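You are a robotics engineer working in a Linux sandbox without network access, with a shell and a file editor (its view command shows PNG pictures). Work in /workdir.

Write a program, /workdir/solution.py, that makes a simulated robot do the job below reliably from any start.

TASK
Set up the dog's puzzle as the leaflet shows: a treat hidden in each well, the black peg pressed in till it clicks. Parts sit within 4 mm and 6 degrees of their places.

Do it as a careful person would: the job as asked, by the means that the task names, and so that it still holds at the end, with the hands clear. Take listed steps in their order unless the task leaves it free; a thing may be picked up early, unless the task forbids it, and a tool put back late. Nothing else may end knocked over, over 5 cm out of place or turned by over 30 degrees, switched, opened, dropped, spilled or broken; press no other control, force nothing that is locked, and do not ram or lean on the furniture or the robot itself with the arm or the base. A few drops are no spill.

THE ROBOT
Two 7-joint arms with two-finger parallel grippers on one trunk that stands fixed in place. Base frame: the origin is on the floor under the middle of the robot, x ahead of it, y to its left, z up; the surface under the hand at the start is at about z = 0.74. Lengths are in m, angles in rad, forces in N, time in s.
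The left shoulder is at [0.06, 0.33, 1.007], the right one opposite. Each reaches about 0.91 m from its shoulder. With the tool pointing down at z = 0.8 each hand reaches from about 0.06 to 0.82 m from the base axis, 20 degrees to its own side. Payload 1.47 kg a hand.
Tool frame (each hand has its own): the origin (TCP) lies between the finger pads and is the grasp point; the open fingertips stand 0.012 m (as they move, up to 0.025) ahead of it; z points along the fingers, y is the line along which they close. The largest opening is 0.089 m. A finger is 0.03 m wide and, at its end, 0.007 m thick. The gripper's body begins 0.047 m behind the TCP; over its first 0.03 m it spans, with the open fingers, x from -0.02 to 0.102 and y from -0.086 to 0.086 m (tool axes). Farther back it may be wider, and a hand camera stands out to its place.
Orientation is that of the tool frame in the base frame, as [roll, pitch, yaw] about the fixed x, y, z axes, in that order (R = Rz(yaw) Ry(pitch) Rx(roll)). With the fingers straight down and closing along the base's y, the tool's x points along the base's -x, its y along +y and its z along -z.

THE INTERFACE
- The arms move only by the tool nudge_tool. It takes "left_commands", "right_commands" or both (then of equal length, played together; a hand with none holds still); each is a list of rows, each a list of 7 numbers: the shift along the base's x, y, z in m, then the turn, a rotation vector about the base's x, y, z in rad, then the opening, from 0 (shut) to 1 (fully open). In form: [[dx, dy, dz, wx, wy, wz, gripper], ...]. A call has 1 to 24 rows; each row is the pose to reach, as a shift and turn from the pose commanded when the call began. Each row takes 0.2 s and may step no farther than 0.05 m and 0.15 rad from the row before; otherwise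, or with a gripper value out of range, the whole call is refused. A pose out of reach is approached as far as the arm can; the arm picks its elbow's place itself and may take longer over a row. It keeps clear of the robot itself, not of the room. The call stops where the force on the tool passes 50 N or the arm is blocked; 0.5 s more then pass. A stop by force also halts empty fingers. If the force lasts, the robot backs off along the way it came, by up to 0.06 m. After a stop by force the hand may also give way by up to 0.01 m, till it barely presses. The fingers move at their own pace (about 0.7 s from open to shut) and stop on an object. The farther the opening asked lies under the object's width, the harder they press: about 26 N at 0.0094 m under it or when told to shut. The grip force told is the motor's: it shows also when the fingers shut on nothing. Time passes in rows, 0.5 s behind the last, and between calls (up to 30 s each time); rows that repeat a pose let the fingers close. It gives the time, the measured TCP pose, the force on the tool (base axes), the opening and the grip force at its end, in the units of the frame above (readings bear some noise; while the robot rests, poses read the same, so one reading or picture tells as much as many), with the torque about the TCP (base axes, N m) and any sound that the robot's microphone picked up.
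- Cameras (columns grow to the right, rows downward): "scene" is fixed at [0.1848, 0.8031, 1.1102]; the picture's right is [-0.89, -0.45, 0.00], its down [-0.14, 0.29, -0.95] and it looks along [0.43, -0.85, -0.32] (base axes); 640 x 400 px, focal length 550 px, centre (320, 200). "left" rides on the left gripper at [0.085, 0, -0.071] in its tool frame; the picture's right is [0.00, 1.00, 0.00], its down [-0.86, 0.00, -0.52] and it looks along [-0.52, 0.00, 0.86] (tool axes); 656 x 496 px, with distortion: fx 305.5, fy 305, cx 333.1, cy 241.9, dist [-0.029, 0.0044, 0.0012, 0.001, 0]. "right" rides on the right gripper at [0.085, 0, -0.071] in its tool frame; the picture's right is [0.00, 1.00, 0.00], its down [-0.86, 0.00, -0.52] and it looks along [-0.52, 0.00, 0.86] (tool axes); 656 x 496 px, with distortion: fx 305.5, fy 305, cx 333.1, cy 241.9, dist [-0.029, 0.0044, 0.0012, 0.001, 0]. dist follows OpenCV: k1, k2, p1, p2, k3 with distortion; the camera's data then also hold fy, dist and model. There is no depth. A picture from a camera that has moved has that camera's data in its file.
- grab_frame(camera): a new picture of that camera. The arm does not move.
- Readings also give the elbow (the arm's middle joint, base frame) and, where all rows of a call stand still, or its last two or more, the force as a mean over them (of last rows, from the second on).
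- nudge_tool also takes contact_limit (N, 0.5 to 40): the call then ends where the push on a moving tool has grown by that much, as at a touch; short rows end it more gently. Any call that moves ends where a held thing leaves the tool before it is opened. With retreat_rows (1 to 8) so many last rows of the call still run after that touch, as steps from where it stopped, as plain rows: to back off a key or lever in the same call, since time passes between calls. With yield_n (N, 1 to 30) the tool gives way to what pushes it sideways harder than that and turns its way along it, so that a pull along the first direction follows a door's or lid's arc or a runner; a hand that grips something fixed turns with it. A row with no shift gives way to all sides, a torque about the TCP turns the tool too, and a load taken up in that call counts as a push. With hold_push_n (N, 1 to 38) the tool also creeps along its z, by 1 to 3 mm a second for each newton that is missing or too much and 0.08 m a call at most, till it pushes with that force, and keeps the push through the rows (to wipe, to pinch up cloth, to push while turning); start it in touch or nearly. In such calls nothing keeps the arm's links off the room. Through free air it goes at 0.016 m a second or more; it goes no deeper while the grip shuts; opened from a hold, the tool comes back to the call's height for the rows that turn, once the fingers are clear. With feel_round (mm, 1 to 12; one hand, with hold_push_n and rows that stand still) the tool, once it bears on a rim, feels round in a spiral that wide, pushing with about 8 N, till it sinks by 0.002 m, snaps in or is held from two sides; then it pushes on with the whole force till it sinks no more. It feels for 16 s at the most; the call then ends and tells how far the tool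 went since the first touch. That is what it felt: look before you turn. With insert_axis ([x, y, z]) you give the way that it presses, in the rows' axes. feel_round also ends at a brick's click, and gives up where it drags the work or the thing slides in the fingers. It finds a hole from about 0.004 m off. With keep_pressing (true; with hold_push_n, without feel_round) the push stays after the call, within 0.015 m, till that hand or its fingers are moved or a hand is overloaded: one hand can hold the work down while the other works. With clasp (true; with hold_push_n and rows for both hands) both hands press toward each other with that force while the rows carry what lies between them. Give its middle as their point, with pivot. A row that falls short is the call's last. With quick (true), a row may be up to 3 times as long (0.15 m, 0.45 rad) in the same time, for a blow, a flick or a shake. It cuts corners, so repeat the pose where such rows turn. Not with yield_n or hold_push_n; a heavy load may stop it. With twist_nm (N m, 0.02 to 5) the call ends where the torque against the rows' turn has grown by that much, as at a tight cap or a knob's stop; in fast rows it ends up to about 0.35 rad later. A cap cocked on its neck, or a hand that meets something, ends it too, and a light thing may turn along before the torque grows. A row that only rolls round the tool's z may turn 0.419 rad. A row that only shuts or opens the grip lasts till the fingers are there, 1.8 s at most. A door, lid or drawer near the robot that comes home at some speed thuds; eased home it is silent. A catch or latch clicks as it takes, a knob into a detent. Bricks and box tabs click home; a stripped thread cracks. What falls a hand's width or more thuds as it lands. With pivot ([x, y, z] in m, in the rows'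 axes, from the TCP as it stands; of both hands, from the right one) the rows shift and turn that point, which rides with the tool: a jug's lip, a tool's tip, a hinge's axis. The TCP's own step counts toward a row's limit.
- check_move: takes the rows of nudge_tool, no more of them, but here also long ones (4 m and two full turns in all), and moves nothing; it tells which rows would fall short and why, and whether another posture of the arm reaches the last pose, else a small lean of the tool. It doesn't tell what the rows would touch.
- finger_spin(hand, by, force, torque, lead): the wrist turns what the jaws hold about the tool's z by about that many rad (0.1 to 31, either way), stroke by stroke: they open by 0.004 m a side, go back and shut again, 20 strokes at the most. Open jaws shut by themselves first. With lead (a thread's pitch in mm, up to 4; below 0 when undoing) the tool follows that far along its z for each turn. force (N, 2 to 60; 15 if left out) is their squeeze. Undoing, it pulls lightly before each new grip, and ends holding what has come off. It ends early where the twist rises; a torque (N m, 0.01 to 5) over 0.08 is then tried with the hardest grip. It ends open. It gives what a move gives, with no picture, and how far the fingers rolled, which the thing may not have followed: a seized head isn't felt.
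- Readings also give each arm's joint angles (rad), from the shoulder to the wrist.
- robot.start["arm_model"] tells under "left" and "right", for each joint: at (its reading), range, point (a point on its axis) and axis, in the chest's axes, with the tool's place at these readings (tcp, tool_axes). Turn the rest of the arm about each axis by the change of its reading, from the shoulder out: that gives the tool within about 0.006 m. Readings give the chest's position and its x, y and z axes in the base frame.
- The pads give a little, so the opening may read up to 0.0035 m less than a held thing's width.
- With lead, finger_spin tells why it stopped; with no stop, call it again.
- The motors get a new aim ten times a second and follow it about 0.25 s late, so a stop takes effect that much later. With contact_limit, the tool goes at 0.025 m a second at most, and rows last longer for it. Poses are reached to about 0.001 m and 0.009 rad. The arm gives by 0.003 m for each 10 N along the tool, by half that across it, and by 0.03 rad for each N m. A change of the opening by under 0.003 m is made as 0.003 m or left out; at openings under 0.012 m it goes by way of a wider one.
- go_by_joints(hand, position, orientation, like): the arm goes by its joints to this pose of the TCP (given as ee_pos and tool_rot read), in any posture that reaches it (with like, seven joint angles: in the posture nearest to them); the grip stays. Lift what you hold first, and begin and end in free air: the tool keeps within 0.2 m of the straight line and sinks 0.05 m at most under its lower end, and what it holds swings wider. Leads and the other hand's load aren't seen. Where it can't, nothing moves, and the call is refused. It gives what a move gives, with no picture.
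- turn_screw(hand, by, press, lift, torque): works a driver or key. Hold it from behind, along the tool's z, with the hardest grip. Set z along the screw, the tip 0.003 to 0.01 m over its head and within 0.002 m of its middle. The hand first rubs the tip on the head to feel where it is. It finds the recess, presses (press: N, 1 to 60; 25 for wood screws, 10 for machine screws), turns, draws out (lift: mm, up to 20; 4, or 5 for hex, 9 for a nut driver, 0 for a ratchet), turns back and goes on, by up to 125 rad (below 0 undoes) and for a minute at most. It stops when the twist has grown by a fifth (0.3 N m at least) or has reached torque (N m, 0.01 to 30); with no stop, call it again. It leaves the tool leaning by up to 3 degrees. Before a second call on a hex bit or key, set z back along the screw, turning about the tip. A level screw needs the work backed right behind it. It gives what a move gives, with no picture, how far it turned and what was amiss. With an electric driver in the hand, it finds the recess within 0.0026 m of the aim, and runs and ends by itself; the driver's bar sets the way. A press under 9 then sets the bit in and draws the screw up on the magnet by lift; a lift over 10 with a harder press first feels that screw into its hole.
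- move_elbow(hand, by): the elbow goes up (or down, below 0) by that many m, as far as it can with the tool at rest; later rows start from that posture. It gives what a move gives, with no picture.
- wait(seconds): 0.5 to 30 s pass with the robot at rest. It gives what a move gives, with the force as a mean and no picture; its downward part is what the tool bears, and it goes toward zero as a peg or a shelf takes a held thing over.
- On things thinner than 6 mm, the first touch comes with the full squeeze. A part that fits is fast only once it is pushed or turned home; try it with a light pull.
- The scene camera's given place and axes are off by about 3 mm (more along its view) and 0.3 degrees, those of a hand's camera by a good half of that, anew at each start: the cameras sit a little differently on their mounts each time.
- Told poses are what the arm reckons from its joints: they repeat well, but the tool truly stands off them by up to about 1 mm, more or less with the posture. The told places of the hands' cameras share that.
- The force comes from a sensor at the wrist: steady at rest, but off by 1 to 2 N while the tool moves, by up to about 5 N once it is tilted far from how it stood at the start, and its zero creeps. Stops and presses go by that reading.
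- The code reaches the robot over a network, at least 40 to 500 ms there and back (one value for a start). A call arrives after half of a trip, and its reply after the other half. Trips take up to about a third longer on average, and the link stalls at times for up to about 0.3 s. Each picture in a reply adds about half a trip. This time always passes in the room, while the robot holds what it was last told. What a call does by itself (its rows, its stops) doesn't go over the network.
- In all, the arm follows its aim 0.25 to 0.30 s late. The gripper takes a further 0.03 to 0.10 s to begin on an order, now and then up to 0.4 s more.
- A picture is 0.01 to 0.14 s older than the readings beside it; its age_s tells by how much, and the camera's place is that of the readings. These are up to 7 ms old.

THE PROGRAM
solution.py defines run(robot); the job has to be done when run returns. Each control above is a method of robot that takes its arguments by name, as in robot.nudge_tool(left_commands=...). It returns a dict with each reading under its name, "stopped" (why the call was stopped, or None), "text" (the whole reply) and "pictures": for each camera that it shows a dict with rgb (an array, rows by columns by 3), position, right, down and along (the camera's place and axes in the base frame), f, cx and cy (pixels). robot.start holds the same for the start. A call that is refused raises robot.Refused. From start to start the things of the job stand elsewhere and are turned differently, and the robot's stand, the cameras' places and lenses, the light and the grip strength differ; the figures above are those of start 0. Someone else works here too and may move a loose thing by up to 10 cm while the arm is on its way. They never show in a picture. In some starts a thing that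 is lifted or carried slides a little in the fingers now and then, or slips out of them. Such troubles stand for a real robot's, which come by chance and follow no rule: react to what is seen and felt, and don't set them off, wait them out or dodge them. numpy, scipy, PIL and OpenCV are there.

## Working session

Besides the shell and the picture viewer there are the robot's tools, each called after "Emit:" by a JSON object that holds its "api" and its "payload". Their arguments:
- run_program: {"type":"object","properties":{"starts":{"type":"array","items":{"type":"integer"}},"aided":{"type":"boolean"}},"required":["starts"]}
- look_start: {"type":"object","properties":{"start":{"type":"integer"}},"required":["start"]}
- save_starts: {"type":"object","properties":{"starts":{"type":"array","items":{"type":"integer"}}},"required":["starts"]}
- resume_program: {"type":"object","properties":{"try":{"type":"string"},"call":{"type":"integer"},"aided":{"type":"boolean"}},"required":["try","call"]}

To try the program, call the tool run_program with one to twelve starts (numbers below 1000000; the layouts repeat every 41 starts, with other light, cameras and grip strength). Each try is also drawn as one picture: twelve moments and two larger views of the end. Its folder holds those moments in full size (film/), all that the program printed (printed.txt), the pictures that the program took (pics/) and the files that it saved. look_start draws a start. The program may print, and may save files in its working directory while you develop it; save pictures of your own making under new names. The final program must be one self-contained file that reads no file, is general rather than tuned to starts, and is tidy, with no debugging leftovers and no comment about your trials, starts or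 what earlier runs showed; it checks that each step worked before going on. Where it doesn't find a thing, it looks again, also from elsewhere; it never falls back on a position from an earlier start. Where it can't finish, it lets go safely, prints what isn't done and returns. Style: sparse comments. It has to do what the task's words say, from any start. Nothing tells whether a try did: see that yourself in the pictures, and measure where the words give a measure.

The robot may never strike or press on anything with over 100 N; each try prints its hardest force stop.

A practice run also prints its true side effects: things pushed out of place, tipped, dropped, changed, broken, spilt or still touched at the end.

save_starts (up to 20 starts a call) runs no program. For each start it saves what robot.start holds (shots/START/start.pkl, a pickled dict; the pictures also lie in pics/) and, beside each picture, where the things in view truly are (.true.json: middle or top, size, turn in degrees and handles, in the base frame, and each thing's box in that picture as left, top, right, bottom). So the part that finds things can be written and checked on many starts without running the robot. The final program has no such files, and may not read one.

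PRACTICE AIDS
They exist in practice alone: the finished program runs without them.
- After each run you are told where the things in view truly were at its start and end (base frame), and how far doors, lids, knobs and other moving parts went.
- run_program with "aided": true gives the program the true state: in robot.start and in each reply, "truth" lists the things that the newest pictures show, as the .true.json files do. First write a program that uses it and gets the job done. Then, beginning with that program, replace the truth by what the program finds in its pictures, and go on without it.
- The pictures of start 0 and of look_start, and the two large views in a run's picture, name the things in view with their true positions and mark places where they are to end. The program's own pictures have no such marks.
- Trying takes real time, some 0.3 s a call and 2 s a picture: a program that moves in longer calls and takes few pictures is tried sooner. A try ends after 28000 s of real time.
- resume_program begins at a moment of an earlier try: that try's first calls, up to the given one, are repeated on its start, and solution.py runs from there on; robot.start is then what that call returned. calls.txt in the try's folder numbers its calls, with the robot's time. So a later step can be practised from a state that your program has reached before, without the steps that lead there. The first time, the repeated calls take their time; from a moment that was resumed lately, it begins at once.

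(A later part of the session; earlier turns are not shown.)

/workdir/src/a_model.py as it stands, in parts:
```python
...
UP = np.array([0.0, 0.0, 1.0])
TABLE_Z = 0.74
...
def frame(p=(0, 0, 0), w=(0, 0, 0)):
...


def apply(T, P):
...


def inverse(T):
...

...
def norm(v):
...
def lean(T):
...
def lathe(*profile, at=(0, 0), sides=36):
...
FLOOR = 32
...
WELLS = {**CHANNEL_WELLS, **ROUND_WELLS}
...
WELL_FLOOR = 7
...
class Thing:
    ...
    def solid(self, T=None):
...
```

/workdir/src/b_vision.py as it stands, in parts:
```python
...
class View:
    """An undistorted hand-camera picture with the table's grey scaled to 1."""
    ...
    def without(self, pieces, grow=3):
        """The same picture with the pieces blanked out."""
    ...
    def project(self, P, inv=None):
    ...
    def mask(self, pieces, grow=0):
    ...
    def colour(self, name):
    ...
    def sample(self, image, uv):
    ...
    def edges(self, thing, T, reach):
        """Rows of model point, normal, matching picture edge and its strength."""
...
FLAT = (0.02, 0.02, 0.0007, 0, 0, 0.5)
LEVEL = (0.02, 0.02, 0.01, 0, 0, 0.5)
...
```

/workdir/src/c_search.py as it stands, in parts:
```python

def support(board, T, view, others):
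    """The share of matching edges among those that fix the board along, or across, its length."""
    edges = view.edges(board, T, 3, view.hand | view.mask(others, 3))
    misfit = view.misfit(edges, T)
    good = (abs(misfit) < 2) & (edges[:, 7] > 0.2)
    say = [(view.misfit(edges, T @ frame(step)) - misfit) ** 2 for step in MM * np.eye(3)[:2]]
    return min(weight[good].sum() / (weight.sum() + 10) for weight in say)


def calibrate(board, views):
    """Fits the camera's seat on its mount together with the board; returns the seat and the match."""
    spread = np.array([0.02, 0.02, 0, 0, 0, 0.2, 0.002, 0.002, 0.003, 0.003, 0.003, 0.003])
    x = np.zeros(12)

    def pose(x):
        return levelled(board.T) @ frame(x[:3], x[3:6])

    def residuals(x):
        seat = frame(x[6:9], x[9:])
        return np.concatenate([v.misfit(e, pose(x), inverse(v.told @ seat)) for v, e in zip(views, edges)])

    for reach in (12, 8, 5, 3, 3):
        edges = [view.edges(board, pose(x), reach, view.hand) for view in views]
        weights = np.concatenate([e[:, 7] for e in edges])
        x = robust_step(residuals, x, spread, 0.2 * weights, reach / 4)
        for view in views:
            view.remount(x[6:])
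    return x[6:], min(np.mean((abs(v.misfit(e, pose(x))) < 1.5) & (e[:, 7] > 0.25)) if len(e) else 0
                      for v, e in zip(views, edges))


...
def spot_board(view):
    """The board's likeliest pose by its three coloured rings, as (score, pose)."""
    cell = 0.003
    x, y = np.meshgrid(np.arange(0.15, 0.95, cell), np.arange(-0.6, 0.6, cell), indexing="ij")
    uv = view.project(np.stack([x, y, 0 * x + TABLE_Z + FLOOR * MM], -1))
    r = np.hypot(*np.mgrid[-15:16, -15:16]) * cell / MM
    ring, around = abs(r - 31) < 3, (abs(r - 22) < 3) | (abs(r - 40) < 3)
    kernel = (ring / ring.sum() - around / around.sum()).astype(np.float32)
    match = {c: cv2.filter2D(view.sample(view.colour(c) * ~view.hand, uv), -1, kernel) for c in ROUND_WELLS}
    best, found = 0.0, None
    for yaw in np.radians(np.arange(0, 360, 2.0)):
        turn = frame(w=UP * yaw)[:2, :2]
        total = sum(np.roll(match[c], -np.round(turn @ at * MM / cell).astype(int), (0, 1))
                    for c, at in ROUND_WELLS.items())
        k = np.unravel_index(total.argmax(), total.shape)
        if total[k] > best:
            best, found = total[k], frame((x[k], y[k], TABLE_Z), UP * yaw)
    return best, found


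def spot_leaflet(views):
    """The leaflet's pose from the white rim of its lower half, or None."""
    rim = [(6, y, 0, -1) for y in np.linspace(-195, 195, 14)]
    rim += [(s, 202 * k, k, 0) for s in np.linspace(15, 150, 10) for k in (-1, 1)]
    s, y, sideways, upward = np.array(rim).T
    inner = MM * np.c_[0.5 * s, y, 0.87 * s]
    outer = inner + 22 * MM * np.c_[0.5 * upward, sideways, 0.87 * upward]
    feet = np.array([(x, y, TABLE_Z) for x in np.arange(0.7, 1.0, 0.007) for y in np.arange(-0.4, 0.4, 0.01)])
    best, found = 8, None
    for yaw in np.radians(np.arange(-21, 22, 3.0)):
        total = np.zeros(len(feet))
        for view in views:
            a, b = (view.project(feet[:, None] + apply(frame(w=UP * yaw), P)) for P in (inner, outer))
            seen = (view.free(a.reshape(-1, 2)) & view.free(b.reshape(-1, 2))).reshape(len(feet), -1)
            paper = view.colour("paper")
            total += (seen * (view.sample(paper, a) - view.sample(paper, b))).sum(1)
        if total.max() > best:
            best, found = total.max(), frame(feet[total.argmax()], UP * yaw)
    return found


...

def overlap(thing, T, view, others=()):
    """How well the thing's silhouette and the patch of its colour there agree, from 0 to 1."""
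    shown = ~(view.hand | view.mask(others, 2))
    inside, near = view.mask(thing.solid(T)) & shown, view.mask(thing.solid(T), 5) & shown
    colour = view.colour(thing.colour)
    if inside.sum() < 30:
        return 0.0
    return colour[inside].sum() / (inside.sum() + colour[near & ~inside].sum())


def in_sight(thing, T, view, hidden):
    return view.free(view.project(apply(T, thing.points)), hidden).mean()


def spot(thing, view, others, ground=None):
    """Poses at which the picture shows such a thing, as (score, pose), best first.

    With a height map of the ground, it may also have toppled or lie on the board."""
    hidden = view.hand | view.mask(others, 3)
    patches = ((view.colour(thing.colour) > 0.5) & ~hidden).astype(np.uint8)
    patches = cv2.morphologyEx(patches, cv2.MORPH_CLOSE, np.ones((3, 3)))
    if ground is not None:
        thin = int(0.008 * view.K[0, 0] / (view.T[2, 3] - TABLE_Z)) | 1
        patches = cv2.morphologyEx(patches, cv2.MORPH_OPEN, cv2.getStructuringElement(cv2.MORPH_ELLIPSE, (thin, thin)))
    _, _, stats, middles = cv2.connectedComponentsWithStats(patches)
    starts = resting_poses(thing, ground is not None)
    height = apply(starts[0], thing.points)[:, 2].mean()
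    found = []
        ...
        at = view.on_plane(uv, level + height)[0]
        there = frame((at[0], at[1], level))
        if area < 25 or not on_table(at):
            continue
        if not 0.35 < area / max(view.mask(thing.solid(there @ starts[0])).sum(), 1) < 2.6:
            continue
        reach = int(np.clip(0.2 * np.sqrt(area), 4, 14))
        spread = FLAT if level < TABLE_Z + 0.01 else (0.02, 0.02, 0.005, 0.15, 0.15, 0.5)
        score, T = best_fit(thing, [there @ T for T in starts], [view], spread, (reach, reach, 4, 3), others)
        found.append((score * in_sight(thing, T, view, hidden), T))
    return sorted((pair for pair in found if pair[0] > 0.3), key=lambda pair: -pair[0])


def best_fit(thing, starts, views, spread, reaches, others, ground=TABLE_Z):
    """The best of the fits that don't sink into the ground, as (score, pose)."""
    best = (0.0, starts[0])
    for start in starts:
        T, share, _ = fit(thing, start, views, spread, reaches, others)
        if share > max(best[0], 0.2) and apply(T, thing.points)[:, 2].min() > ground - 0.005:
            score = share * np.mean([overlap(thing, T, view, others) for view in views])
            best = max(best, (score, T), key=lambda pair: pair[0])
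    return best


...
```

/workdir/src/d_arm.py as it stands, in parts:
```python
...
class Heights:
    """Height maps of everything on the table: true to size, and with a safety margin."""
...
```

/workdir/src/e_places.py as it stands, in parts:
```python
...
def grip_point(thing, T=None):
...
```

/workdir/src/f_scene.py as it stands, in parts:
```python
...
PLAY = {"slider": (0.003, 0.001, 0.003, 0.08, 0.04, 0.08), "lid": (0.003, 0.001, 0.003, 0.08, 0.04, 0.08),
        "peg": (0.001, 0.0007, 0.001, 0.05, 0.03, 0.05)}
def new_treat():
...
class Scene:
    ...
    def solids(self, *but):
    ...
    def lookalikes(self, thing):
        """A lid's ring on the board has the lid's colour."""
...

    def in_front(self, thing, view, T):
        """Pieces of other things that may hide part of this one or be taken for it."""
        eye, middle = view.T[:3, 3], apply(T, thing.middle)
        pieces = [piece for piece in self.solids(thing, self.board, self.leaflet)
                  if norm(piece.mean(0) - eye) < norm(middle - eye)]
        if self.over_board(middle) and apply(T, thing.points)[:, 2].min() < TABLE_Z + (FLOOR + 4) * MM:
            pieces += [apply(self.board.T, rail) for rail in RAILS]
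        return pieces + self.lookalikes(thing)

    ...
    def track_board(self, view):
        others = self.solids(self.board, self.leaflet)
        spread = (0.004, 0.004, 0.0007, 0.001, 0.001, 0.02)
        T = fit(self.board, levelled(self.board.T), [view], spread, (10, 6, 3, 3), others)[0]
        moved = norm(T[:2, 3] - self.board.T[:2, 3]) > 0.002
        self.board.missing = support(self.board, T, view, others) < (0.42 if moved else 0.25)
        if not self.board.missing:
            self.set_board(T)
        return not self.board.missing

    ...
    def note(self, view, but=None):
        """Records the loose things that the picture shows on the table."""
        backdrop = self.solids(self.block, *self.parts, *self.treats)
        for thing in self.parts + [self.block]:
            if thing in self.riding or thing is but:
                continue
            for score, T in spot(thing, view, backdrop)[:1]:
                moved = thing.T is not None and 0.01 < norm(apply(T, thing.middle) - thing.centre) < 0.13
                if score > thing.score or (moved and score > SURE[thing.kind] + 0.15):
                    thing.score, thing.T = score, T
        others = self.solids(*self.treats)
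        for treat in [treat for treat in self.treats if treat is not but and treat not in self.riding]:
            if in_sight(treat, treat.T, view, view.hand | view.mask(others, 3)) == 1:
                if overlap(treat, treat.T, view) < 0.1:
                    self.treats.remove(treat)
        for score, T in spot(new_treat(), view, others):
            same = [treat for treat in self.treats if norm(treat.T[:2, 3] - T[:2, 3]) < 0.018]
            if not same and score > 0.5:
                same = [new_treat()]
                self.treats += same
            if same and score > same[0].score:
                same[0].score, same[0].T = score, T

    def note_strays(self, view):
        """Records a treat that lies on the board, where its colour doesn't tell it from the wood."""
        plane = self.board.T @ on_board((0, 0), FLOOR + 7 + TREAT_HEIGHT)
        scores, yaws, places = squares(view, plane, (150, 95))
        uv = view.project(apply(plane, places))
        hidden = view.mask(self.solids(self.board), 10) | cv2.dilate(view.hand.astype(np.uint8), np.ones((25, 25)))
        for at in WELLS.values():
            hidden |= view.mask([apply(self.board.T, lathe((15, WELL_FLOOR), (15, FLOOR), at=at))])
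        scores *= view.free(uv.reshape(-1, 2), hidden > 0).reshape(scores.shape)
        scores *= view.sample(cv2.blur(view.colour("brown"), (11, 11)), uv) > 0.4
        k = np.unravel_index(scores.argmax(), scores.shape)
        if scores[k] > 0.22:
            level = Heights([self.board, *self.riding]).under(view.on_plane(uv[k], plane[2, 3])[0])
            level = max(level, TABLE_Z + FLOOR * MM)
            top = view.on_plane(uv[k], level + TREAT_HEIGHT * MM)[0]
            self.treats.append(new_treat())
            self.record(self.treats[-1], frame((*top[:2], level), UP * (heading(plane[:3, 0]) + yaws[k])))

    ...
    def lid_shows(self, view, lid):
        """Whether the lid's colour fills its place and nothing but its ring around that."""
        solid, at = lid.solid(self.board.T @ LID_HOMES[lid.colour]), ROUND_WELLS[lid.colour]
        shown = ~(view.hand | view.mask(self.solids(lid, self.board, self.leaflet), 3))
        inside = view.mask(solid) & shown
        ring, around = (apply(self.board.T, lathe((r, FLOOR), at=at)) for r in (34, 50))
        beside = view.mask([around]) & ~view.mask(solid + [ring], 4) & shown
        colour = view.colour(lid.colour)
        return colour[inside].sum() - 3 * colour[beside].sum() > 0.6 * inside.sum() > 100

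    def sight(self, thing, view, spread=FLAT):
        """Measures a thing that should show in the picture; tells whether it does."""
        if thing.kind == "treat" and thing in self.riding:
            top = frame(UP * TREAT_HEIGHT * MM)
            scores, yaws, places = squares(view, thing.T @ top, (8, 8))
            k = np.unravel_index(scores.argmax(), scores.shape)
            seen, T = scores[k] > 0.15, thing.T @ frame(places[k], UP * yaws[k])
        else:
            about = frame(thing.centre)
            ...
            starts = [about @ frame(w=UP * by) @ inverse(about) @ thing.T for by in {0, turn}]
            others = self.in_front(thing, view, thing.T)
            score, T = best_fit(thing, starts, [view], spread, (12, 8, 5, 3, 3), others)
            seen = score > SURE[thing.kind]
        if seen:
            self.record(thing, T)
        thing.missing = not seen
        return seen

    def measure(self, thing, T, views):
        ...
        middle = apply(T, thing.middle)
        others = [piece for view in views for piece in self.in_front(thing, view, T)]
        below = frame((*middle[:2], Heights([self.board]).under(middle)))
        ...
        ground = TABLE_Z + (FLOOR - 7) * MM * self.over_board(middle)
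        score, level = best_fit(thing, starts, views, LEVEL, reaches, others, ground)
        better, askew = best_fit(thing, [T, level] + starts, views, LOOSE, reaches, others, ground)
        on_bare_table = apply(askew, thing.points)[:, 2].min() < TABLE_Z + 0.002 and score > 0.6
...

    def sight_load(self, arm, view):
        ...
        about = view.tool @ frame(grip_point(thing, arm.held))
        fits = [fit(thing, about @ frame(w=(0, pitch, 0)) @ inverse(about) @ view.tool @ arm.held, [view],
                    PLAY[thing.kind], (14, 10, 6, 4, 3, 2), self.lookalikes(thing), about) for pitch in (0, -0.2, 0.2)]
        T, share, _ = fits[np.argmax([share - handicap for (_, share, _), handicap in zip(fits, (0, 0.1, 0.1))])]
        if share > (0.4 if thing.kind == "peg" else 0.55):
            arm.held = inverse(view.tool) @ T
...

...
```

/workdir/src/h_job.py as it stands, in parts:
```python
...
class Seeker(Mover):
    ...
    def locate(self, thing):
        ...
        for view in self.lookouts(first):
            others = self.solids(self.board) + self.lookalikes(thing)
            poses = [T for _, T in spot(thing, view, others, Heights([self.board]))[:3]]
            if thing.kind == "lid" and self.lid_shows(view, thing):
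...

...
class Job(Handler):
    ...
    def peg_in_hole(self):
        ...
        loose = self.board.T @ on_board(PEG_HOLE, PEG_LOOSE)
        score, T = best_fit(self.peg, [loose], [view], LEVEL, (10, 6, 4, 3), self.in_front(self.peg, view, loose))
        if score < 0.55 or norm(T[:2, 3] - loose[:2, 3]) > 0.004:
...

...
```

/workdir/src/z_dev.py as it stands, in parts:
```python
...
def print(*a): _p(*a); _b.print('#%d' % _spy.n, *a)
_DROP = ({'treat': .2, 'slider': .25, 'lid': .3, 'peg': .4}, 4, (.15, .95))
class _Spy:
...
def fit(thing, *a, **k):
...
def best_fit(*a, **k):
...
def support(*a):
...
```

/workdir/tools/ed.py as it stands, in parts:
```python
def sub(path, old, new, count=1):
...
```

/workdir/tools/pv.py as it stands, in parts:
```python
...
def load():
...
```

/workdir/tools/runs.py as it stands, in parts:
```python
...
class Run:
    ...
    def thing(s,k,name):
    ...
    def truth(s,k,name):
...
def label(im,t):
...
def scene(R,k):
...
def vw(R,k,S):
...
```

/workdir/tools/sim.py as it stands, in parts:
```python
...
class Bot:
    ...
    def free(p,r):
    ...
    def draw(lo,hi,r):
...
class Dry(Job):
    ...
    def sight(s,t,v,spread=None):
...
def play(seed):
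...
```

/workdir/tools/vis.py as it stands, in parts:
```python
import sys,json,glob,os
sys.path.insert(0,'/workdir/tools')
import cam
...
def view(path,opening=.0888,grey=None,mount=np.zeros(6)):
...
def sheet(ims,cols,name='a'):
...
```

```bash
cd /workdir; cat > /tmp/e1.py <<'EOF'
import sys; sys.path.insert(0,'/workdir/tools')
from ed import sub
c='c_search.py'
sub(c,'def support(board, T, view, others):','def support(board, T, view):')
sub(c,'view.edges(board, T, 3, view.hand | view.mask(others, 3))','view.edges(board, T, 3)')
sub(c,'view.edges(board, pose(x), reach, view.hand)','view.edges(board, pose(x), reach)')
sub(c,'view.colour(c) * ~view.hand','view.colour(c) * ~view.hidden')
sub(c,'''            seen = (view.free(a.reshape(-1, 2)) & view.free(b.reshape(-1, 2))).reshape(len(feet), -1)
            paper = view.colour("paper")
            total += (seen * (view.sample(paper, a) - view.sample(paper, b))).sum(1)
''','''            paper = view.colour("paper")
            total += (view.free(a) * view.free(b) * (view.sample(paper, a) - view.sample(paper, b))).sum(1)
''')
sub(c,'def overlap(thing, T, view, others=()):','def overlap(thing, T, view):')
sub(c,'''    shown = ~(view.hand | view.mask(others, 2))
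    inside, near = view.mask(thing.solid(T)) & shown, view.mask(thing.solid(T), 5) & shown
''','''    inside, near = (view.mask(thing.solid(T), grow) & ~view.hidden for grow in (0, 5))
''')
sub(c,'''def in_sight(thing, T, view, hidden):
    return view.free(view.project(apply(T, thing.points)), hidden).mean()''','''def in_sight(thing, T, view):
    return view.free(view.project(apply(T, thing.points))).mean()''')
sub(c,'def spot(thing, view, others, ground=None):','def spot(thing, view, ground=None):')
sub(c,'''    hidden = view.hand | view.mask(others, 3)
    patches = ((view.colour(thing.colour) > 0.5) & ~hidden).astype(np.uint8)''','''    patches = ((view.colour(thing.colour) > 0.5) & ~view.hidden).astype(np.uint8)''')
sub(c,'(reach, reach, 4, 3), others)','(reach, reach, 4, 3))')
sub(c,'in_sight(thing, T, view, hidden), T)','in_sight(thing, T, view), T)')
sub(c,'def best_fit(thing, starts, views, spread, reaches, others, ground=TABLE_Z):','def best_fit(thing, starts, views, spread, reaches, ground=TABLE_Z):')
sub(c,'fit(thing, start, views, spread, reaches, others)','fit(thing, start, views, spread, reaches)')
sub(c,'overlap(thing, T, view, others) for','overlap(thing, T, view) for')
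f='f_scene.py'
sub(f,'''    def in_front(self, thing, view, T):
        """Pieces of other things that may hide part of this one or be taken for it."""''','''    def isolate(self, thing, view, T):
        """The picture without the things that may hide part of this one or be taken for it."""''')
sub(f,'return pieces + self.lookalikes(thing)','return view.without(pieces + self.lookalikes(thing))')
sub(f,'''        others = self.solids(self.board, self.leaflet)
''','''        view = view.without(self.solids(self.board, self.leaflet))
''')
sub(f,'(10, 6, 3, 3), others)[0]','(10, 6, 3, 3))[0]')
sub(f,'support(self.board, T, view, others)','support(self.board, T, view)')
sub(f,'backdrop = self.solids(self.block, *self.parts, *self.treats)','table = view.without(self.solids(self.block, *self.parts, *self.treats))')
sub(f,'spot(thing, view, backdrop)','spot(thing, table)')
sub(f,'''        others = self.solids(*self.treats)
''','''        table = view.without(self.solids(*self.treats))
''')
sub(f,'''            if in_sight(treat, treat.T, view, view.hand | view.mask(others, 3)) == 1:
                if overlap(treat, treat.T, view) < 0.1:
                    self.treats.remove(treat)
''','''            if in_sight(treat, treat.T, table) == 1 and overlap(treat, treat.T, table) < 0.1:
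                self.treats.remove(treat)
''')
sub(f,'spot(new_treat(), view, others)','spot(new_treat(), table)')
sub(f,'''        hidden = view.mask(self.solids(self.board), 10) | cv2.dilate(view.hand.astype(np.uint8), np.ones((25, 25)))
        for at in WELLS.values():
            hidden |= view.mask([apply(self.board.T, lathe((15, WELL_FLOOR), (15, FLOOR), at=at))])
        scores *= view.free(uv.reshape(-1, 2), hidden > 0).reshape(scores.shape)
''','''        wells = [apply(self.board.T, lathe((15, WELL_FLOOR), (15, FLOOR), at=at)) for at in WELLS.values()]
        scores *= view.without(self.solids(self.board), 10).without(wells, 0).free(uv)
        scores *= view.sample(cv2.blur(1.0 * view.hidden, (25, 25)), uv) < 0.01
''')
sub(f,'shown = ~(view.hand | view.mask(self.solids(lid, self.board, self.leaflet), 3))','shown = ~view.without(self.solids(lid, self.board, self.leaflet)).hidden')
sub(f,'''            others = self.in_front(thing, view, thing.T)
            score, T = best_fit(thing, starts, [view], spread, (12, 8, 5, 3, 3), others)
''','''            score, T = best_fit(thing, starts, [self.isolate(thing, view, thing.T)], FLAT, (12, 8, 5, 3, 3))
''')
sub(f,'def sight(self, thing, view, spread=FLAT):','def sight(self, thing, view):')
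sub(f,'others = [piece for view in views for piece in self.in_front(thing, view, T)]','views = [self.isolate(thing, view, T) for view in views]')
sub(f,'LEVEL, reaches, others, ground)','LEVEL, reaches, ground)')
sub(f,'LOOSE, reaches, others, ground)','LOOSE, reaches, ground)')
sub(f,'''        fits = [fit(thing, about @ frame(w=(0, pitch, 0)) @ inverse(about) @ view.tool @ arm.held, [view],
                    PLAY[thing.kind], (14, 10, 6, 4, 3, 2), self.lookalikes(thing), about) for pitch in (0, -0.2, 0.2)]
        T, share, _ = fits[np.argmax([share - handicap for (_, share, _), handicap in zip(fits, (0, 0.1, 0.1))])]
''','''        T, share, _ = fit(thing, view.tool @ arm.held, [view.without(self.lookalikes(thing))], PLAY[thing.kind],
                          (14, 10, 6, 4, 3, 2), about)
''')
h='h_job.py'
sub(h,'''            others = self.solids(self.board) + self.lookalikes(thing)
            poses = [T for _, T in spot(thing, view, others, Heights([self.board]))[:3]]''','''            clear = view.without(self.solids(self.board) + self.lookalikes(thing))
            poses = [T for _, T in spot(thing, clear, Heights([self.board]))[:3]]''')
sub(h,'[view], LEVEL, (10, 6, 4, 3), self.in_front(self.peg, view, loose))','[self.isolate(self.peg, view, loose)], LEVEL, (10, 6, 4, 3))')
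sub('z_dev.py',"_DROP = ({'treat': .2, 'slider': .25, 'lid': .3, 'peg': .4}, 4, (.15, .95))","_DROP = None  # ({'treat': .2, 'slider': .25, 'lid': .3, 'peg': .4}, 4, (.15, .95))")
EOF
python /tmp/e1.py; grep -n "\.hand\b\|in_front\|others" src/*.py; sed -i 's/v\.hand/v.hidden/g' tools/vis.py; sed -n 80,140p tools/sim.py; cat tools/t12.py; cat tools/plantest.py | head -40; ls runs | tr '\n' ' '; ls shots | tr '\n' ' '
```

```text
    J.views=[Stub(a) for a in J.arms]
    vis.calibrate=lambda b,v:(np.zeros(6),1); vis.spot_leaflet=lambda v:None; vis.spot=lambda t,*a:[(1,J.true)]
    return J
def play(seed):
    import importlib; keep=vis.spot,vis.spot_leaflet
    t0=time.process_time(); J=dry(seed); out=io.StringIO(); bot=J.robot
    follow=Arm.follow
    def soft(a,path,step=.03,**o):
        if o.get('contact_limit')==3: path=[raised(a.pose,-.028)]
        return follow(a,path,step,**o)
    Arm.follow=soft; vis.Job_=vis.Job; vis.Job=lambda r:J
    try:
        with contextlib.redirect_stdout(out): vis.run(bot)
    finally: Arm.follow=follow; vis.Job=vis.Job_; vis.spot,vis.spot_leaflet=keep
    lines=[l for l in out.getvalue().splitlines() if 'not where it was' not in l and 'is set up' not in l]
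    return '%d %s n%d cpu%.0f %s %s'%(seed,' '.join(J.notes),bot.n,time.process_time()-t0,bot.bad[:2] or '',lines[:3]+lines[-1:] if len(lines)>4 else lines or '')
Dry.__mro__
if __name__=='__main__':
    from multiprocessing import Pool
    seeds=eval(sys.argv[1])
    for o in Pool(2).imap(play,seeds): print(o,flush=True)
from runs import *
import collections
rows=collections.defaultdict(list)
for d in sorted(glob.glob('/workdir/runs/01[3-9]_*')):
    R=Run(os.path.basename(d))
    for k,l in enumerate(R.L,1):
        if l['load'] and l['chain'].startswith(('hover','bring')):
            t=R.thing(k,l['load']); t.T=l['tool']@l['held']; u=R.truth(k,t.name)
            if not u: continue
            u=min(u,key=lambda u:norm(t.centre-u['centre'])); e=l['tool'][:3,:3].T@(u['centre']-t.centre)*1000
            a=u['tilt']-np.degrees(lean(t.T)) if t.kind!='treat' else (u['tilt']+45)%90-45
            rows[t.kind].append((norm(e),a))
            if norm(e)>2.6 or abs(a)>3.5 or t.kind=='peg': print(d[-11:],k,l['chain'][:5],t.name,e,'dtilt %.1f'%a, l['held'][:3,2])
for k,v in rows.items(): v=np.array(v); print(k,len(v),np.percentile(v[:,0],[50,90,100]),np.percentile(abs(v[:,1]),[50,90,100]))
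from vis import *
from lay import truth
import pickle,time
class Fake:
    Refused=RuntimeError
    def __init__(s,st): s.start=st
def world(s):
    J=Job(Fake(pickle.load(open(f'/workdir/shots/{s}/start.pkl','rb'))))
    V=[a.look(J.robot.start) for a in J.arms]
    J.leaflet.T=spot_leaflet(V)
    by={t.name:t for t in [*J.sliders.values(),*J.lids.values(),J.block]}; by['puzzle board']=J.board
    for t in sorted(truth(s),key=lambda t:t['name']=='locking peg'):
        T=frame([*t['centre'][:2],t['foot_top_z'][0]],UP*np.radians(t['yaw']))
        if t['name'] in by: by[t['name']].T=T
        if t['name']=='dog treat': J.treats.append(Thing('treat','treat','brown')); J.treats[-1].T=T
        if t['name']=='locking peg':
            f=[x for v in V for x in spot(J.peg,v,J.board.solid()) if norm(apply(x[1],J.peg.middle)-t['centre'])<.03]
            J.peg.T=f[0][1] if f else frame([*t['centre'][:2],.74])@resting_poses(J.peg)[1]
    J.dish=[t.centre for t in J.treats]
    for a in J.arms: warp(a,np.array([.36,.46*np.sign(a.shoulder[1]),1,0,0,0])); a.parked_q=a.q
    return J
def warp(a,pose):
    q=a.q[None]
    for p in line(a.pose,pose,30)[0]: q=a.solve(q,p[None],3,.3)
    a.q=q[0]; a.pose=pose
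def targets(J):
    B=J.board
    for t,w in zip(sorted(J.treats,key=lambda t:t.T[1,3]),[*CHANNEL_WELLS.values(),*ROUND_WELLS.values()]): yield t,Place(on_board(w,FLOOR-5),B,PI/2),None
    for c,t in J.sliders.items(): yield t,Place(on_board(BAY,FLOOR),B,PI),on_board(CHANNEL_WELLS[c],FLOOR)
    yield J.peg,Place(on_board(PEG_HOLE,FLOOR-12),B),on_board(PEG_HOLE,1)
    for c,t in J.lids.items(): yield t,Place(on_board(ROUND_WELLS[c],FLOOR-7),B),on_board(ROUND_WELLS[c],FLOOR-7)
if __name__=='__main__':
  for s in range(int(sys.argv[1]),int(sys.argv[2])):
    J=world(s); out=[]; t0=time.time()
    for t,pl,end in targets(J):
        c,arm,path,g=J.plan(t,[pl])
        out.append(t.kind[0]+('%s%.1f/%.1f'%(arm.side[0].upper(),c,g[4]) if g is not None else 'XX'))
        if c>6:
            st=J.stages(t,pl); r=J.plan(t,st) if st else [np.inf]
            out.append('(%d %.1f %.1f)'%(len(st),min([x.cost for x in st]+[99]),r[0]))
002_start1 003_start0 004_start0 005_start0 006_start0 007_start0 007_start1 007_start2 008_start2 009_start2 010_start2 011_start0 011_start1 011_start2 011_start3 012_start0 013_start1 013_start10 013_start4 013_start5 013_start6 013_start7 013_start8 013_start9 014_start1 014_start10 014_start11 014_start4 014_start5 014_start6 014_start8 014_start9 015_start12 015_start13 015_start14 015_start15 015_start16 015_start17 015_start18 015_start19 016_start2 0 1 10 11 12 13 14 15 16 17 18 19 2 3 4 5 6 7 8 9 
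```

```bash
cd /workdir; cat > tools/t18.py <<'EOF'
from runs import *
import collections,vis
D=[]
for d in sorted(glob.glob('/workdir/runs/01[3-5]_*')):
    R=Run(os.path.basename(d))
    for k,l in enumerate(R.L,1):
        if l['load'] and l['load']!='treat' and l['chain'].startswith(('hover','bring','set_down')) and R.truth(k,l['load']):
            S=scene(R,k); v=vw(R,k,S); t=R.thing(k,l['load']); v.colour(t.colour); v.hsv=None
            D.append((d[-11:],k,t,v.without(S.lookalikes(t)),l,R.truth(k,t.name)[0]))
def test(play,show=False):
    rows=collections.defaultdict(list)
    for nm,k,t,v,l,u in D:
        about=v.tool@frame(grip_point(t,l['held']))
        T,share,n=fit(t,v.tool@l['held'],[v],play[t.kind],(14,10,6,4,3,2),about)
        e=(apply(T,t.middle)-u['centre'])*1000; e0=(apply(v.tool@l['held'],t.middle)-u['centre'])*1000
        a=np.degrees(lean(T))-u['tilt']
        rows[t.kind].append((norm(e[:2]),abs(e[2]),abs(a),share,norm(e0)))
        if show and (t.kind=='peg' or norm(e)>2.5): print(nm,k,t.name,e0,e,'%.1f share %.2f n %d'%(a,share,n))
    for k,r in rows.items():
        r=np.array(r); print('  ',k,len(r),'xy',np.percentile(r[:,0],[50,90,100]),'z',np.percentile(r[:,1],[50,90,100]),'ang',np.percentile(r[:,2],[50,90,100]),'share',np.percentile(r[:,3],[0,10,50]))
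test(PLAY)
A=(0.003,0.001,0.003,.03,.03,.03)
test({'slider':A,'lid':A,'peg':(0.003,0.0007,0.003,0.02,0.015,0.02)},True)
A=(0.003,0.001,0.003,.015,.015,.015)
test({'slider':A,'lid':A,'peg':(0.002,0.0007,0.002,0.01,0.007,0.01)})
EOF
python tools/t18.py
```

```text
   slider 76 xy [0.77 1.32 3.18] z [0.36 0.88 1.19] ang [0.56 1.07 1.56] share [0.82 0.92 1.  ]
   peg 72 xy [0.99 1.89 3.3 ] z [0.88 2.01 3.98] ang [0.5  1.88 7.93] share [0.27 0.61 0.92]
   lid 34 xy [0.97 1.51 1.89] z [0.82 1.72 2.06] ang [0.38 0.88 1.47] share [0.74 0.92 0.98]
/013_start1 46 peg [ 0.01 -0.59 -1.39] [ 0.3  -0.28 -0.83] 0.5 share 0.99 n 158
/013_start1 47 peg [-0.79 -0.45 -1.14] [ 0.52 -0.5  -2.26] 1.4 share 0.96 n 150
/013_start6 24 green slider [-0.52 -0.49 -0.91] [-2.54 -1.69 -1.  ] 0.7 share 0.79 n 154
/013_start7 41 peg [-1.4   0.38 -1.39] [-3.72  0.44 -1.64] 0.5 share 1.00 n 123
/013_start7 42 peg [-0.07 -2.21 -0.42] [-0.33 -3.01 -1.5 ] 0.6 share 0.82 n 102
/013_start7 44 peg [-0.24  1.37 -0.52] [-0.72  1.1  -2.16] -0.6 share 0.93 n 147
/013_start7 45 peg [-0.45  1.5   0.01] [-0.45  0.93 -1.97] 0.4 share 0.94 n 146
/013_start7 51 peg [ 0.37  0.74 -0.71] [-0.42  0.7  -2.82] 0.5 share 0.94 n 150
/013_start7 52 peg [-0.99  1.12 -0.64] [-0.91  1.05 -2.88] 0.7 share 0.94 n 151
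/013_start7 57 peg [-0.43  1.29 -1.04] [-0.9   1.26 -3.05] 0.6 share 0.92 n 147
/013_start7 58 peg [-1.19  0.26 -1.11] [-0.52  0.23 -2.82] 0.5 share 0.95 n 151
/013_start7 63 peg [ 0.49 -0.42 -1.11] [ 1.51 -0.96 -1.34] 0.8 share 0.75 n 95
/013_start7 64 peg [ 0.58 -1.28  0.17] [-0.96 -2.06 -1.41] 0.7 share 0.90 n 113
/013_start7 66 peg [ 0.22 -0.42 -0.65] [-1.07 -1.9  -1.33] 0.7 share 0.73 n 92
/013_start7 67 peg [-1.55 -1.03 -0.04] [-2.01 -1.81 -1.69] 0.9 share 0.78 n 98
/013_start7 69 peg [ 0.06  1.14 -1.49] [-0.54  1.13 -2.95] 0.5 share 0.96 n 152
/013_start7 70 peg [-0.65 -0.05  0.89] [ 1.58  1.03 -0.22] -0.6 share 0.68 n 110
/014_start1 36 peg [-1.01 -1.   -0.45] [-0.21 -0.71 -0.38] 0.4 share 0.99 n 160
/014_start1 37 peg [-2.67 -0.88  0.91] [-1.16 -1.21  0.21] -1.8 share 0.72 n 109
/014_start1 55 red lid [ 0.07  0.65 -2.48] [ 1.27  0.98 -2.14] -0.5 share 0.93 n 97
014_start10 37 peg [ 0.03 -0.72 -1.27] [ 0.81 -0.3  -1.72] 0.5 share 0.97 n 154
014_start10 38 peg [-0.15 -0.82  0.77] [ 1.36 -0.84  0.06] -0.4 share 0.78 n 122
014_start11 35 peg [-0.05  0.14 -1.39] [-0.13 -0.59 -1.35] 0.8 share 0.93 n 135
014_start11 36 peg [ 0.07  0.13 -0.58] [ 0.53 -0.54 -1.08] 0.6 share 0.95 n 138
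014_start11 38 peg [-0.05 -0.39 -1.49] [ 0.53 -0.17 -1.96] 0.8 share 0.95 n 153
014_start11 39 peg [-0.47  0.12  0.77] [ 0.46  1.   -0.76] -0.4 share 0.60 n 96
/014_start4 33 peg [ 0.5  -0.49 -0.58] [-0.12 -0.37 -1.71] 0.4 share 0.96 n 141
/014_start4 34 peg [-0.75 -1.04 -0.67] [-0.35  0.52 -2.15] 0.6 share 0.95 n 143
/014_start4 36 peg [-0.79 -0.44  0.02] [-0.5   0.03 -2.2 ] 0.7 share 0.99 n 157
/014_start4 37 peg [ 0.44  0.71 -0.13] [ 0.69  1.47 -0.56] 0.4 share 0.49 n 77
/014_start5 34 peg [-0.56 -0.37 -0.93] [-0.44  0.47 -2.75] 0.7 share 0.94 n 149
/014_start5 35 peg [0.07 1.26 5.23] [ 1.92 -3.41  4.11] -0.6 share 0.45 n 68
/014_start5 36 peg [ 1.44 -2.78  3.17] [-0.98 -0.31 -1.12] -8.2 share 0.61 n 95
/014_start6 35 peg [-1.22 -1.45 -0.82] [-1.42 -1.9  -1.18] -0.4 share 0.92 n 140
/014_start6 36 peg [0.   0.36 0.67] [-0.98  1.24 -1.07] 0.6 share 1.00 n 157
/014_start6 38 peg [-1.   -0.46 -0.12] [-1.15 -0.57 -0.18] 0.5 share 0.96 n 153
/014_start6 39 peg [-0.11 -1.05  0.04] [-0.59 -0.49 -0.49] -1.0 share 0.94 n 144
/014_start8 34 peg [-0.28  0.4  -1.61] [-1.29  0.84 -2.95] 0.7 share 0.85 n 133
/014_start8 35 peg [-0.26  0.86 -0.76] [-0.63  2.1  -2.66] 1.8 share 0.99 n 153
/014_start8 37 peg [-0.75  0.81 -0.16] [-0.44  0.85 -0.99] 0.4 share 0.97 n 150
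/014_start8 38 peg [ 0.22 -0.26 -0.8 ] [ 0.92  0.02 -1.  ] 0.3 share 0.90 n 140
/014_start9 43 peg [-1.3   0.01 -0.43] [-1.99 -0.37 -0.56] -0.4 share 0.95 n 130
/014_start9 44 peg [ 0.36  1.63 -0.29] [-0.55  2.22 -1.19] 0.5 share 0.94 n 130
/014_start9 46 peg [ 0.72 -0.8  -0.5 ] [ 0.26 -0.35 -1.22] -0.3 share 0.95 n 144
/014_start9 47 peg [0.4  0.62 0.45] [ 0.53 -2.15 -0.81] -0.2 share 0.67 n 101
015_start12 58 peg [ 0.05 -1.33 -1.78] [ 0.64 -1.78 -4.25] 0.5 share 0.84 n 132
015_start12 59 peg [0.77 1.08 0.29] [ 0.7   3.8  -2.81] -1.8 share 0.52 n 82
015_start13 40 peg [ 0.08  0.57 -0.54] [-0.84 -0.19 -0.92] -0.1 share 0.93 n 136
015_start13 41 peg [-0.16 -0.19 -0.37] [-0.75 -0.81 -1.  ] 0.7 share 0.93 n 135
015_start13 43 peg [-0.37 -0.81  0.57] [ 0.03 -0.42 -2.42] -0.1 share 0.81 n 130
015_start13 44 peg [0.06 1.62 1.34] [-0.89  2.74 -3.61] 0.1 share 0.47 n 74
015_start14 35 peg [0.98 0.83 0.14] [ 0.12  0.3  -1.16] 1.7 share 0.93 n 137
015_start14 44 peg [ 0.92  0.72 -0.49] [2.04 0.2  1.27] 1.6 share 0.88 n 124
015_start14 45 peg [ 0.65  1.76 -0.01] [ 0.59  0.37 -0.35] 0.9 share 0.94 n 136
015_start14 47 peg [ 0.69 -0.12 -0.64] [ 1.4  -0.01 -0.97] 0.7 share 0.97 n 154
015_start14 52 peg [-0.29  0.85 -1.12] [ 0.36  0.68 -1.09] 0.5 share 0.98 n 155
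015_start15 53 peg [ 0.38 -0.14 -0.08] [-0.68  1.11 -0.81] 0.4 share 1.00 n 124
015_start15 54 peg [0.78 0.54 0.56] [ 0.45 -2.37 -0.7 ] 0.8 share 0.99 n 125
015_start15 60 peg [-0.24 -0.31 -0.99] [-0.08  0.01 -1.84] 0.5 share 0.97 n 155
015_start15 61 peg [ 0.16  1.13 -0.34] [-0.55  1.6  -0.9 ] -0.9 share 0.74 n 119
015_start16 43 peg [ 0.49 -0.21 -0.82] [ 0.55  0.11 -1.47] 0.5 share 0.97 n 149
015_start16 48 peg [-0.47  0.03 -0.88] [ 0.54 -0.28 -2.09] 0.5 share 0.96 n 156
015_start16 61 peg [-2.62  1.21 -3.52] [-1.4   0.25 -0.78] 1.0 share 0.90 n 113
015_start16 66 peg [ 1.44  0.31 -0.66] [ 1.13 -0.16 -0.34] 0.9 share 0.94 n 138
015_start16 67 peg [ 0.51  1.09 -0.16] [ 0.54 -0.07 -1.21] 0.8 share 0.92 n 135
015_start16 69 peg [ 0.59 -0.62 -0.63] [ 0.69 -0.67 -1.25] 1.0 share 0.96 n 155
015_start17 49 peg [ 0.65 -0.37 -0.29] [ 0.84  0.42 -0.96] 0.5 share 0.97 n 151
015_start18 43 peg [-0.04  0.63 -0.42] [-0.17  0.16 -0.44] -0.2 share 0.97 n 139
015_start18 60 peg [ 0.55 -0.85 -0.6 ] [ 0.15 -2.57 -0.56] 0.5 share 0.94 n 102
015_start18 65 peg [-0.59 -0.91 -0.5 ] [-0.68 -0.99 -0.65] 0.9 share 0.94 n 137
015_start18 70 peg [-0.78 -0.36 -0.45] [-2.06 -1.23 -3.61] 0.4 share 0.84 n 132
015_start18 71 peg [-0.64 -0.24 -1.51] [-0.47 -0.82 -4.2 ] -0.7 share 0.48 n 75
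015_start19 42 peg [ 0.72 -0.12 -0.35] [ 0.32  1.15 -2.61] -0.5 share 0.78 n 127
015_start19 43 peg [0.64 0.05 0.76] [-1.1   0.57 -4.08] 0.6 share 0.38 n 61
   slider 76 xy [0.79 1.32 3.05] z [0.34 0.88 1.03] ang [0.45 0.79 1.2 ] share [0.79 0.93 0.99]
   peg 72 xy [1.2  2.41 3.91] z [1.26 2.95 4.25] ang [0.58 0.99 8.16] share [0.38 0.61 0.94]
   lid 34 xy [0.99 1.55 1.9 ] z [0.86 1.76 2.14] ang [0.42 0.68 0.96] share [0.74 0.92 0.98]
   slider 76 xy [0.81 1.36 3.03] z [0.32 0.89 1.01] ang [0.32 0.75 1.44] share [0.8  0.92 1.  ]
   peg 72 xy [0.99 2.08 3.6 ] z [1.17 2.69 4.21] ang [0.51 0.92 8.47] share [0.38 0.6  0.93]
   lid 34 xy [1.01 1.57 1.91] z [0.87 1.82 2.3 ] ang [0.46 0.83 0.93] share [0.74 0.92 0.99]
```

```bash
cd /workdir; cat > tools/t12.py <<'EOF'
from runs import *
import collections
rows=collections.defaultdict(list)
for d in sorted(glob.glob('/workdir/runs/0[0-9][0-9]_*')):
    if not os.path.exists(d+'/looks.pkl'): continue
    R=Run(os.path.basename(d))
    for k,l in enumerate(R.L,1):
        if l.get('load') and l['chain'].startswith(('hover','bring')) and l['truth']:
            t=R.thing(k,l['load']); t.T=l['tool']@l['held']; u=R.truth(k,t.name)
            if not u: continue
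            u=min(u,key=lambda u:norm(t.centre-u['centre'])); w=(u['centre']-t.centre)*1000; e=l['tool'][:3,:3].T@w
            a=u['tilt']-np.degrees(lean(t.T)) if t.kind!='treat' else (u['tilt']+45)%90-45
            rows[t.kind].append((norm(e),a))
            if norm(e)>2.9 or abs(a)>3.5: print(d[-11:],k,l['chain'][:5],t.name,'tool',e,'world',w,'dtilt %.1f'%a, 'down in tool',-l['tool'][2,:3])
for k,v in rows.items(): v=np.array(v); print(k,len(v),np.percentile(v[:,0],[50,90,100]),np.percentile(abs(v[:,1]),[50,90,100]))
EOF
python tools/t12.py
```

```text
/011_start0 64 hover yellow lid tool [ 2.1  -0.46 -2.51] world [-0.65 -2.06  2.5 ] dtilt 3.9 down in tool [ 0. -0.  1.]
/011_start0 75 hover yellow lid tool [-0.83  0.19  5.65] world [ 0.33 -0.76 -5.65] dtilt 0.9 down in tool [-0.  0.  1.]
/011_start2 70 hover yellow lid tool [-0.71 -0.98  2.84] world [-1.17  0.29 -2.84] dtilt 0.8 down in tool [-0. -0.  1.]
/011_start3 89 hover blue lid tool [ 2.31  0.14 -0.64] world [ 2.36 -0.14  0.4 ] dtilt 5.9 down in tool [0.1  0.   0.99]
/011_start3 104 hover yellow lid tool [-1.79 -1.05  5.66] world [-0.72 -1.92 -5.67] dtilt 1.0 down in tool [-0. -0.  1.]
/011_start3 111 hover yellow lid tool [-0.74  0.22  4.96] world [ 0.34 -0.65 -4.96] dtilt 0.7 down in tool [-0.01 -0.    1.  ]
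/013_start6 23 hover green slider tool [ 3.34 -0.27 -0.57] world [1.39 3.05 0.57] dtilt -0.4 down in tool [0.   0.01 1.  ]
/013_start7 33 hover purple slider tool [ 2.42 -0.16 -1.91] world [-0.91 -2.25  1.9 ] dtilt 0.7 down in tool [0.   0.01 1.  ]
/014_start1 37 hover peg tool [ 2.71  0.08 -1.17] world [ 2.67  0.88 -0.91] dtilt 1.7 down in tool [ 0.66 -0.01  0.75]
/014_start5 35 hover peg tool [3.85 0.67 3.7 ] world [-0.07 -1.26 -5.23] dtilt 0.9 down in tool [ 0.57 -0.01  0.82]
/014_start6 53 hover blue lid tool [-0.07 -0.72 -2.9 ] world [ 0.66 -0.3   2.9 ] dtilt -0.1 down in tool [ 0. -0.  1.]
015_start16 61 bring peg tool [ 2.87  0.32 -3.52] world [ 2.62 -1.21  3.52] dtilt -0.5 down in tool [-0.  0.  1.]
treat 122 [1.04 1.67 2.83] [0. 1. 1.]
slider 81 [1.49 2.17 3.4 ] [0.23 0.82 1.76]
peg 83 [1.19 1.98 5.38] [0.51 0.91 1.89]
lid 47 [2.06 3.03 6.03] [0.75 0.96 5.86]
```

```bash
cd /workdir; cat > tools/t19.py <<'EOF'
from runs import *
import collections,vis
D=[]
for d in sorted(glob.glob('/workdir/runs/01[3-5]_*')):
    R=Run(os.path.basename(d))
    for k,l in enumerate(R.L,1):
        if l['load']=='peg' and l['chain'].startswith(('hover','bring')) and R.truth(k,l['load']):
            S=scene(R,k); v=vw(R,k,S); t=R.thing(k,l['load']); v.colour(t.colour); v.hsv=None
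            D.append((d[-11:],k,t,v,l,R.truth(k,t.name)[0]))
pickle.dump([(a,b,v.__dict__,l,u) for a,b,t,v,l,u in D],open('/tmp/loadviews.pkl','wb'))
def test(play,show=False,slides=(0,),hc=0.1):
    rows=[]
    for nm,k,t,v,l,u in D:
        if not l['chain'].startswith('hover'): continue
        fits=[]
        for s in slides:
            T0=frame(-UP*s)@v.tool@l['held']; about=frame(-UP*s)@v.tool@frame(grip_point(t,l['held']))
            fits.append(fit(t,T0,[v],play,(14,10,6,4,3,2),about))
        j=np.argmax([f[1]-hc*(i>0) for i,f in enumerate(fits)]); T,share,n=fits[j]
        e=(apply(T,t.middle)-u['centre'])*1000; e0=(apply(v.tool@l['held'],t.middle)-u['centre'])*1000
        a=np.degrees(lean(T))-u['tilt']
        rows.append((norm(e[:2]),abs(e[2]),abs(a),share,norm(e0[:2])))
        if show and (norm(e)>2.2 or j or norm(e0)>2.5): print(nm,k,j,e0,e,'%.1f share %s n %d'%(a,[round(f[1],2) for f in fits],n),'tilt %.2f'%np.arctan2(v.tool[2,0],-v.tool[2,2]))
    r=np.array(rows); print(play,slides,len(r),'\n   xy',np.percentile(r[:,0],[50,90,100]),'prior',np.percentile(r[:,4],[50,90,100]),'z',np.percentile(r[:,1],[50,90,100]),'ang',np.percentile(r[:,2],[50,90,100]),'share',np.percentile(r[:,3],[0,10,50]))
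test(PLAY['peg'])
test((.001,.0007,.001,.02,.015,.02))
test((.0007,.0005,.0007,.02,.015,.02),True,(0,.005))
test((.0003,.0003,.0003,.02,.015,.02),True,(0,.003,.006))
EOF
python tools/t19.py
```

```text
(0.001, 0.0007, 0.001, 0.05, 0.03, 0.05) (0,) 30 
   xy [1.01 1.85 2.4 ] prior [1.1  1.86 2.81] z [0.73 2.01 3.98] ang [0.44 1.89 2.05] share [0.27 0.4  0.88]
(0.001, 0.0007, 0.001, 0.02, 0.015, 0.02) (0,) 30 
   xy [1.01 1.9  2.41] prior [1.1  1.86 2.81] z [0.8  2.22 3.94] ang [0.51 1.16 1.97] share [0.25 0.41 0.9 ]
/013_start7 42 1 [-0.07 -2.21 -0.42] [-0.37 -4.26 -3.2 ] 0.9 share [np.float64(0.78), np.float64(0.88)] n 111 tilt 0.00
/014_start1 37 0 [-2.67 -0.88  0.91] [-2.13 -1.44  0.22] -1.8 share [np.float64(0.69), np.float64(0.49)] n 107 tilt -0.72
/014_start5 35 0 [0.07 1.26 5.23] [-0.18  0.88  4.18] -0.5 share [np.float64(0.37), np.float64(0.39)] n 58 tilt -0.61
015_start13 44 1 [0.06 1.62 1.34] [-0.16  1.5  -3.61] 0.1 share [np.float64(0.34), np.float64(0.45)] n 70 tilt -0.61
015_start18 71 0 [-0.64 -0.24 -1.51] [-0.64 -0.53 -2.77] -0.5 share [np.float64(0.35), np.float64(0.42)] n 55 tilt -0.61
(0.0007, 0.0005, 0.0007, 0.02, 0.015, 0.02) (0, 0.005) 30 
   xy [0.91 1.76 4.28] prior [1.1  1.86 2.81] z [0.65 2.81 4.18] ang [0.49 1.25 1.83] share [0.28 0.44 0.84]
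/013_start7 42 0 [-0.07 -2.21 -0.42] [-0.23 -2.15 -0.6 ] 0.1 share [np.float64(0.76), np.float64(0.43), np.float64(0.33)] n 93 tilt 0.00
/013_start7 45 1 [-0.45  1.5   0.01] [-0.43  1.14 -2.72] 1.1 share [np.float64(0.77), np.float64(0.96), np.float64(0.83)] n 150 tilt 0.73
/014_start1 37 0 [-2.67 -0.88  0.91] [-2.51 -1.37  0.53] -1.2 share [np.float64(0.67), np.float64(0.41), np.float64(0.37)] n 102 tilt -0.72
/014_start5 35 2 [0.07 1.26 5.23] [-0.31  1.09 -0.79] -0.3 share [np.float64(0.25), np.float64(0.23), np.float64(0.38)] n 60 tilt -0.61
(0.0003, 0.0003, 0.0003, 0.02, 0.015, 0.02) (0, 0.003, 0.006) 30 
   xy [1.02 1.67 2.86] prior [1.1  1.86 2.81] z [0.56 1.35 2.72] ang [0.63 1.28 1.93] share [0.29 0.4  0.75]
```

```bash
cd /workdir; cat > /tmp/v.py <<'EOF'
import sys; sys.path.insert(0,'/workdir/tools')
from runs import *
D=pickle.load(open('/tmp/loadviews.pkl','rb')); ims=[]
t=Thing('peg','peg','black')
for nm,k,d,l,u in D:
    if (nm.strip('/'),k) in [('014_start1',37),('014_start5',35),('015_start13',44),('015_start18',71),('013_start7',42),('013_start7',45),('015_start19',43),('014_start4',37)]:
        v=View.__new__(View); v.__dict__=d; T=v.tool@l['held']; T[:3,3]+=u['centre']-apply(T,t.middle)
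        c=v.project(apply(T,t.middle)); im=draw(v,[(t,T)],(c,90),320)
        m=cv2.warpAffine((v.maps['black']*255).astype(np.uint8),np.array([[320/180,0,160-c[0]*320/180],[0,320/180,160-c[1]*320/180]]),(320,320))
        ims.append(np.vstack([label(im,nm+' %d'%k),cv2.cvtColor(m,8)]))
sheet(ims,4)
EOF
python /tmp/v.py
```

```text
(no output)
```

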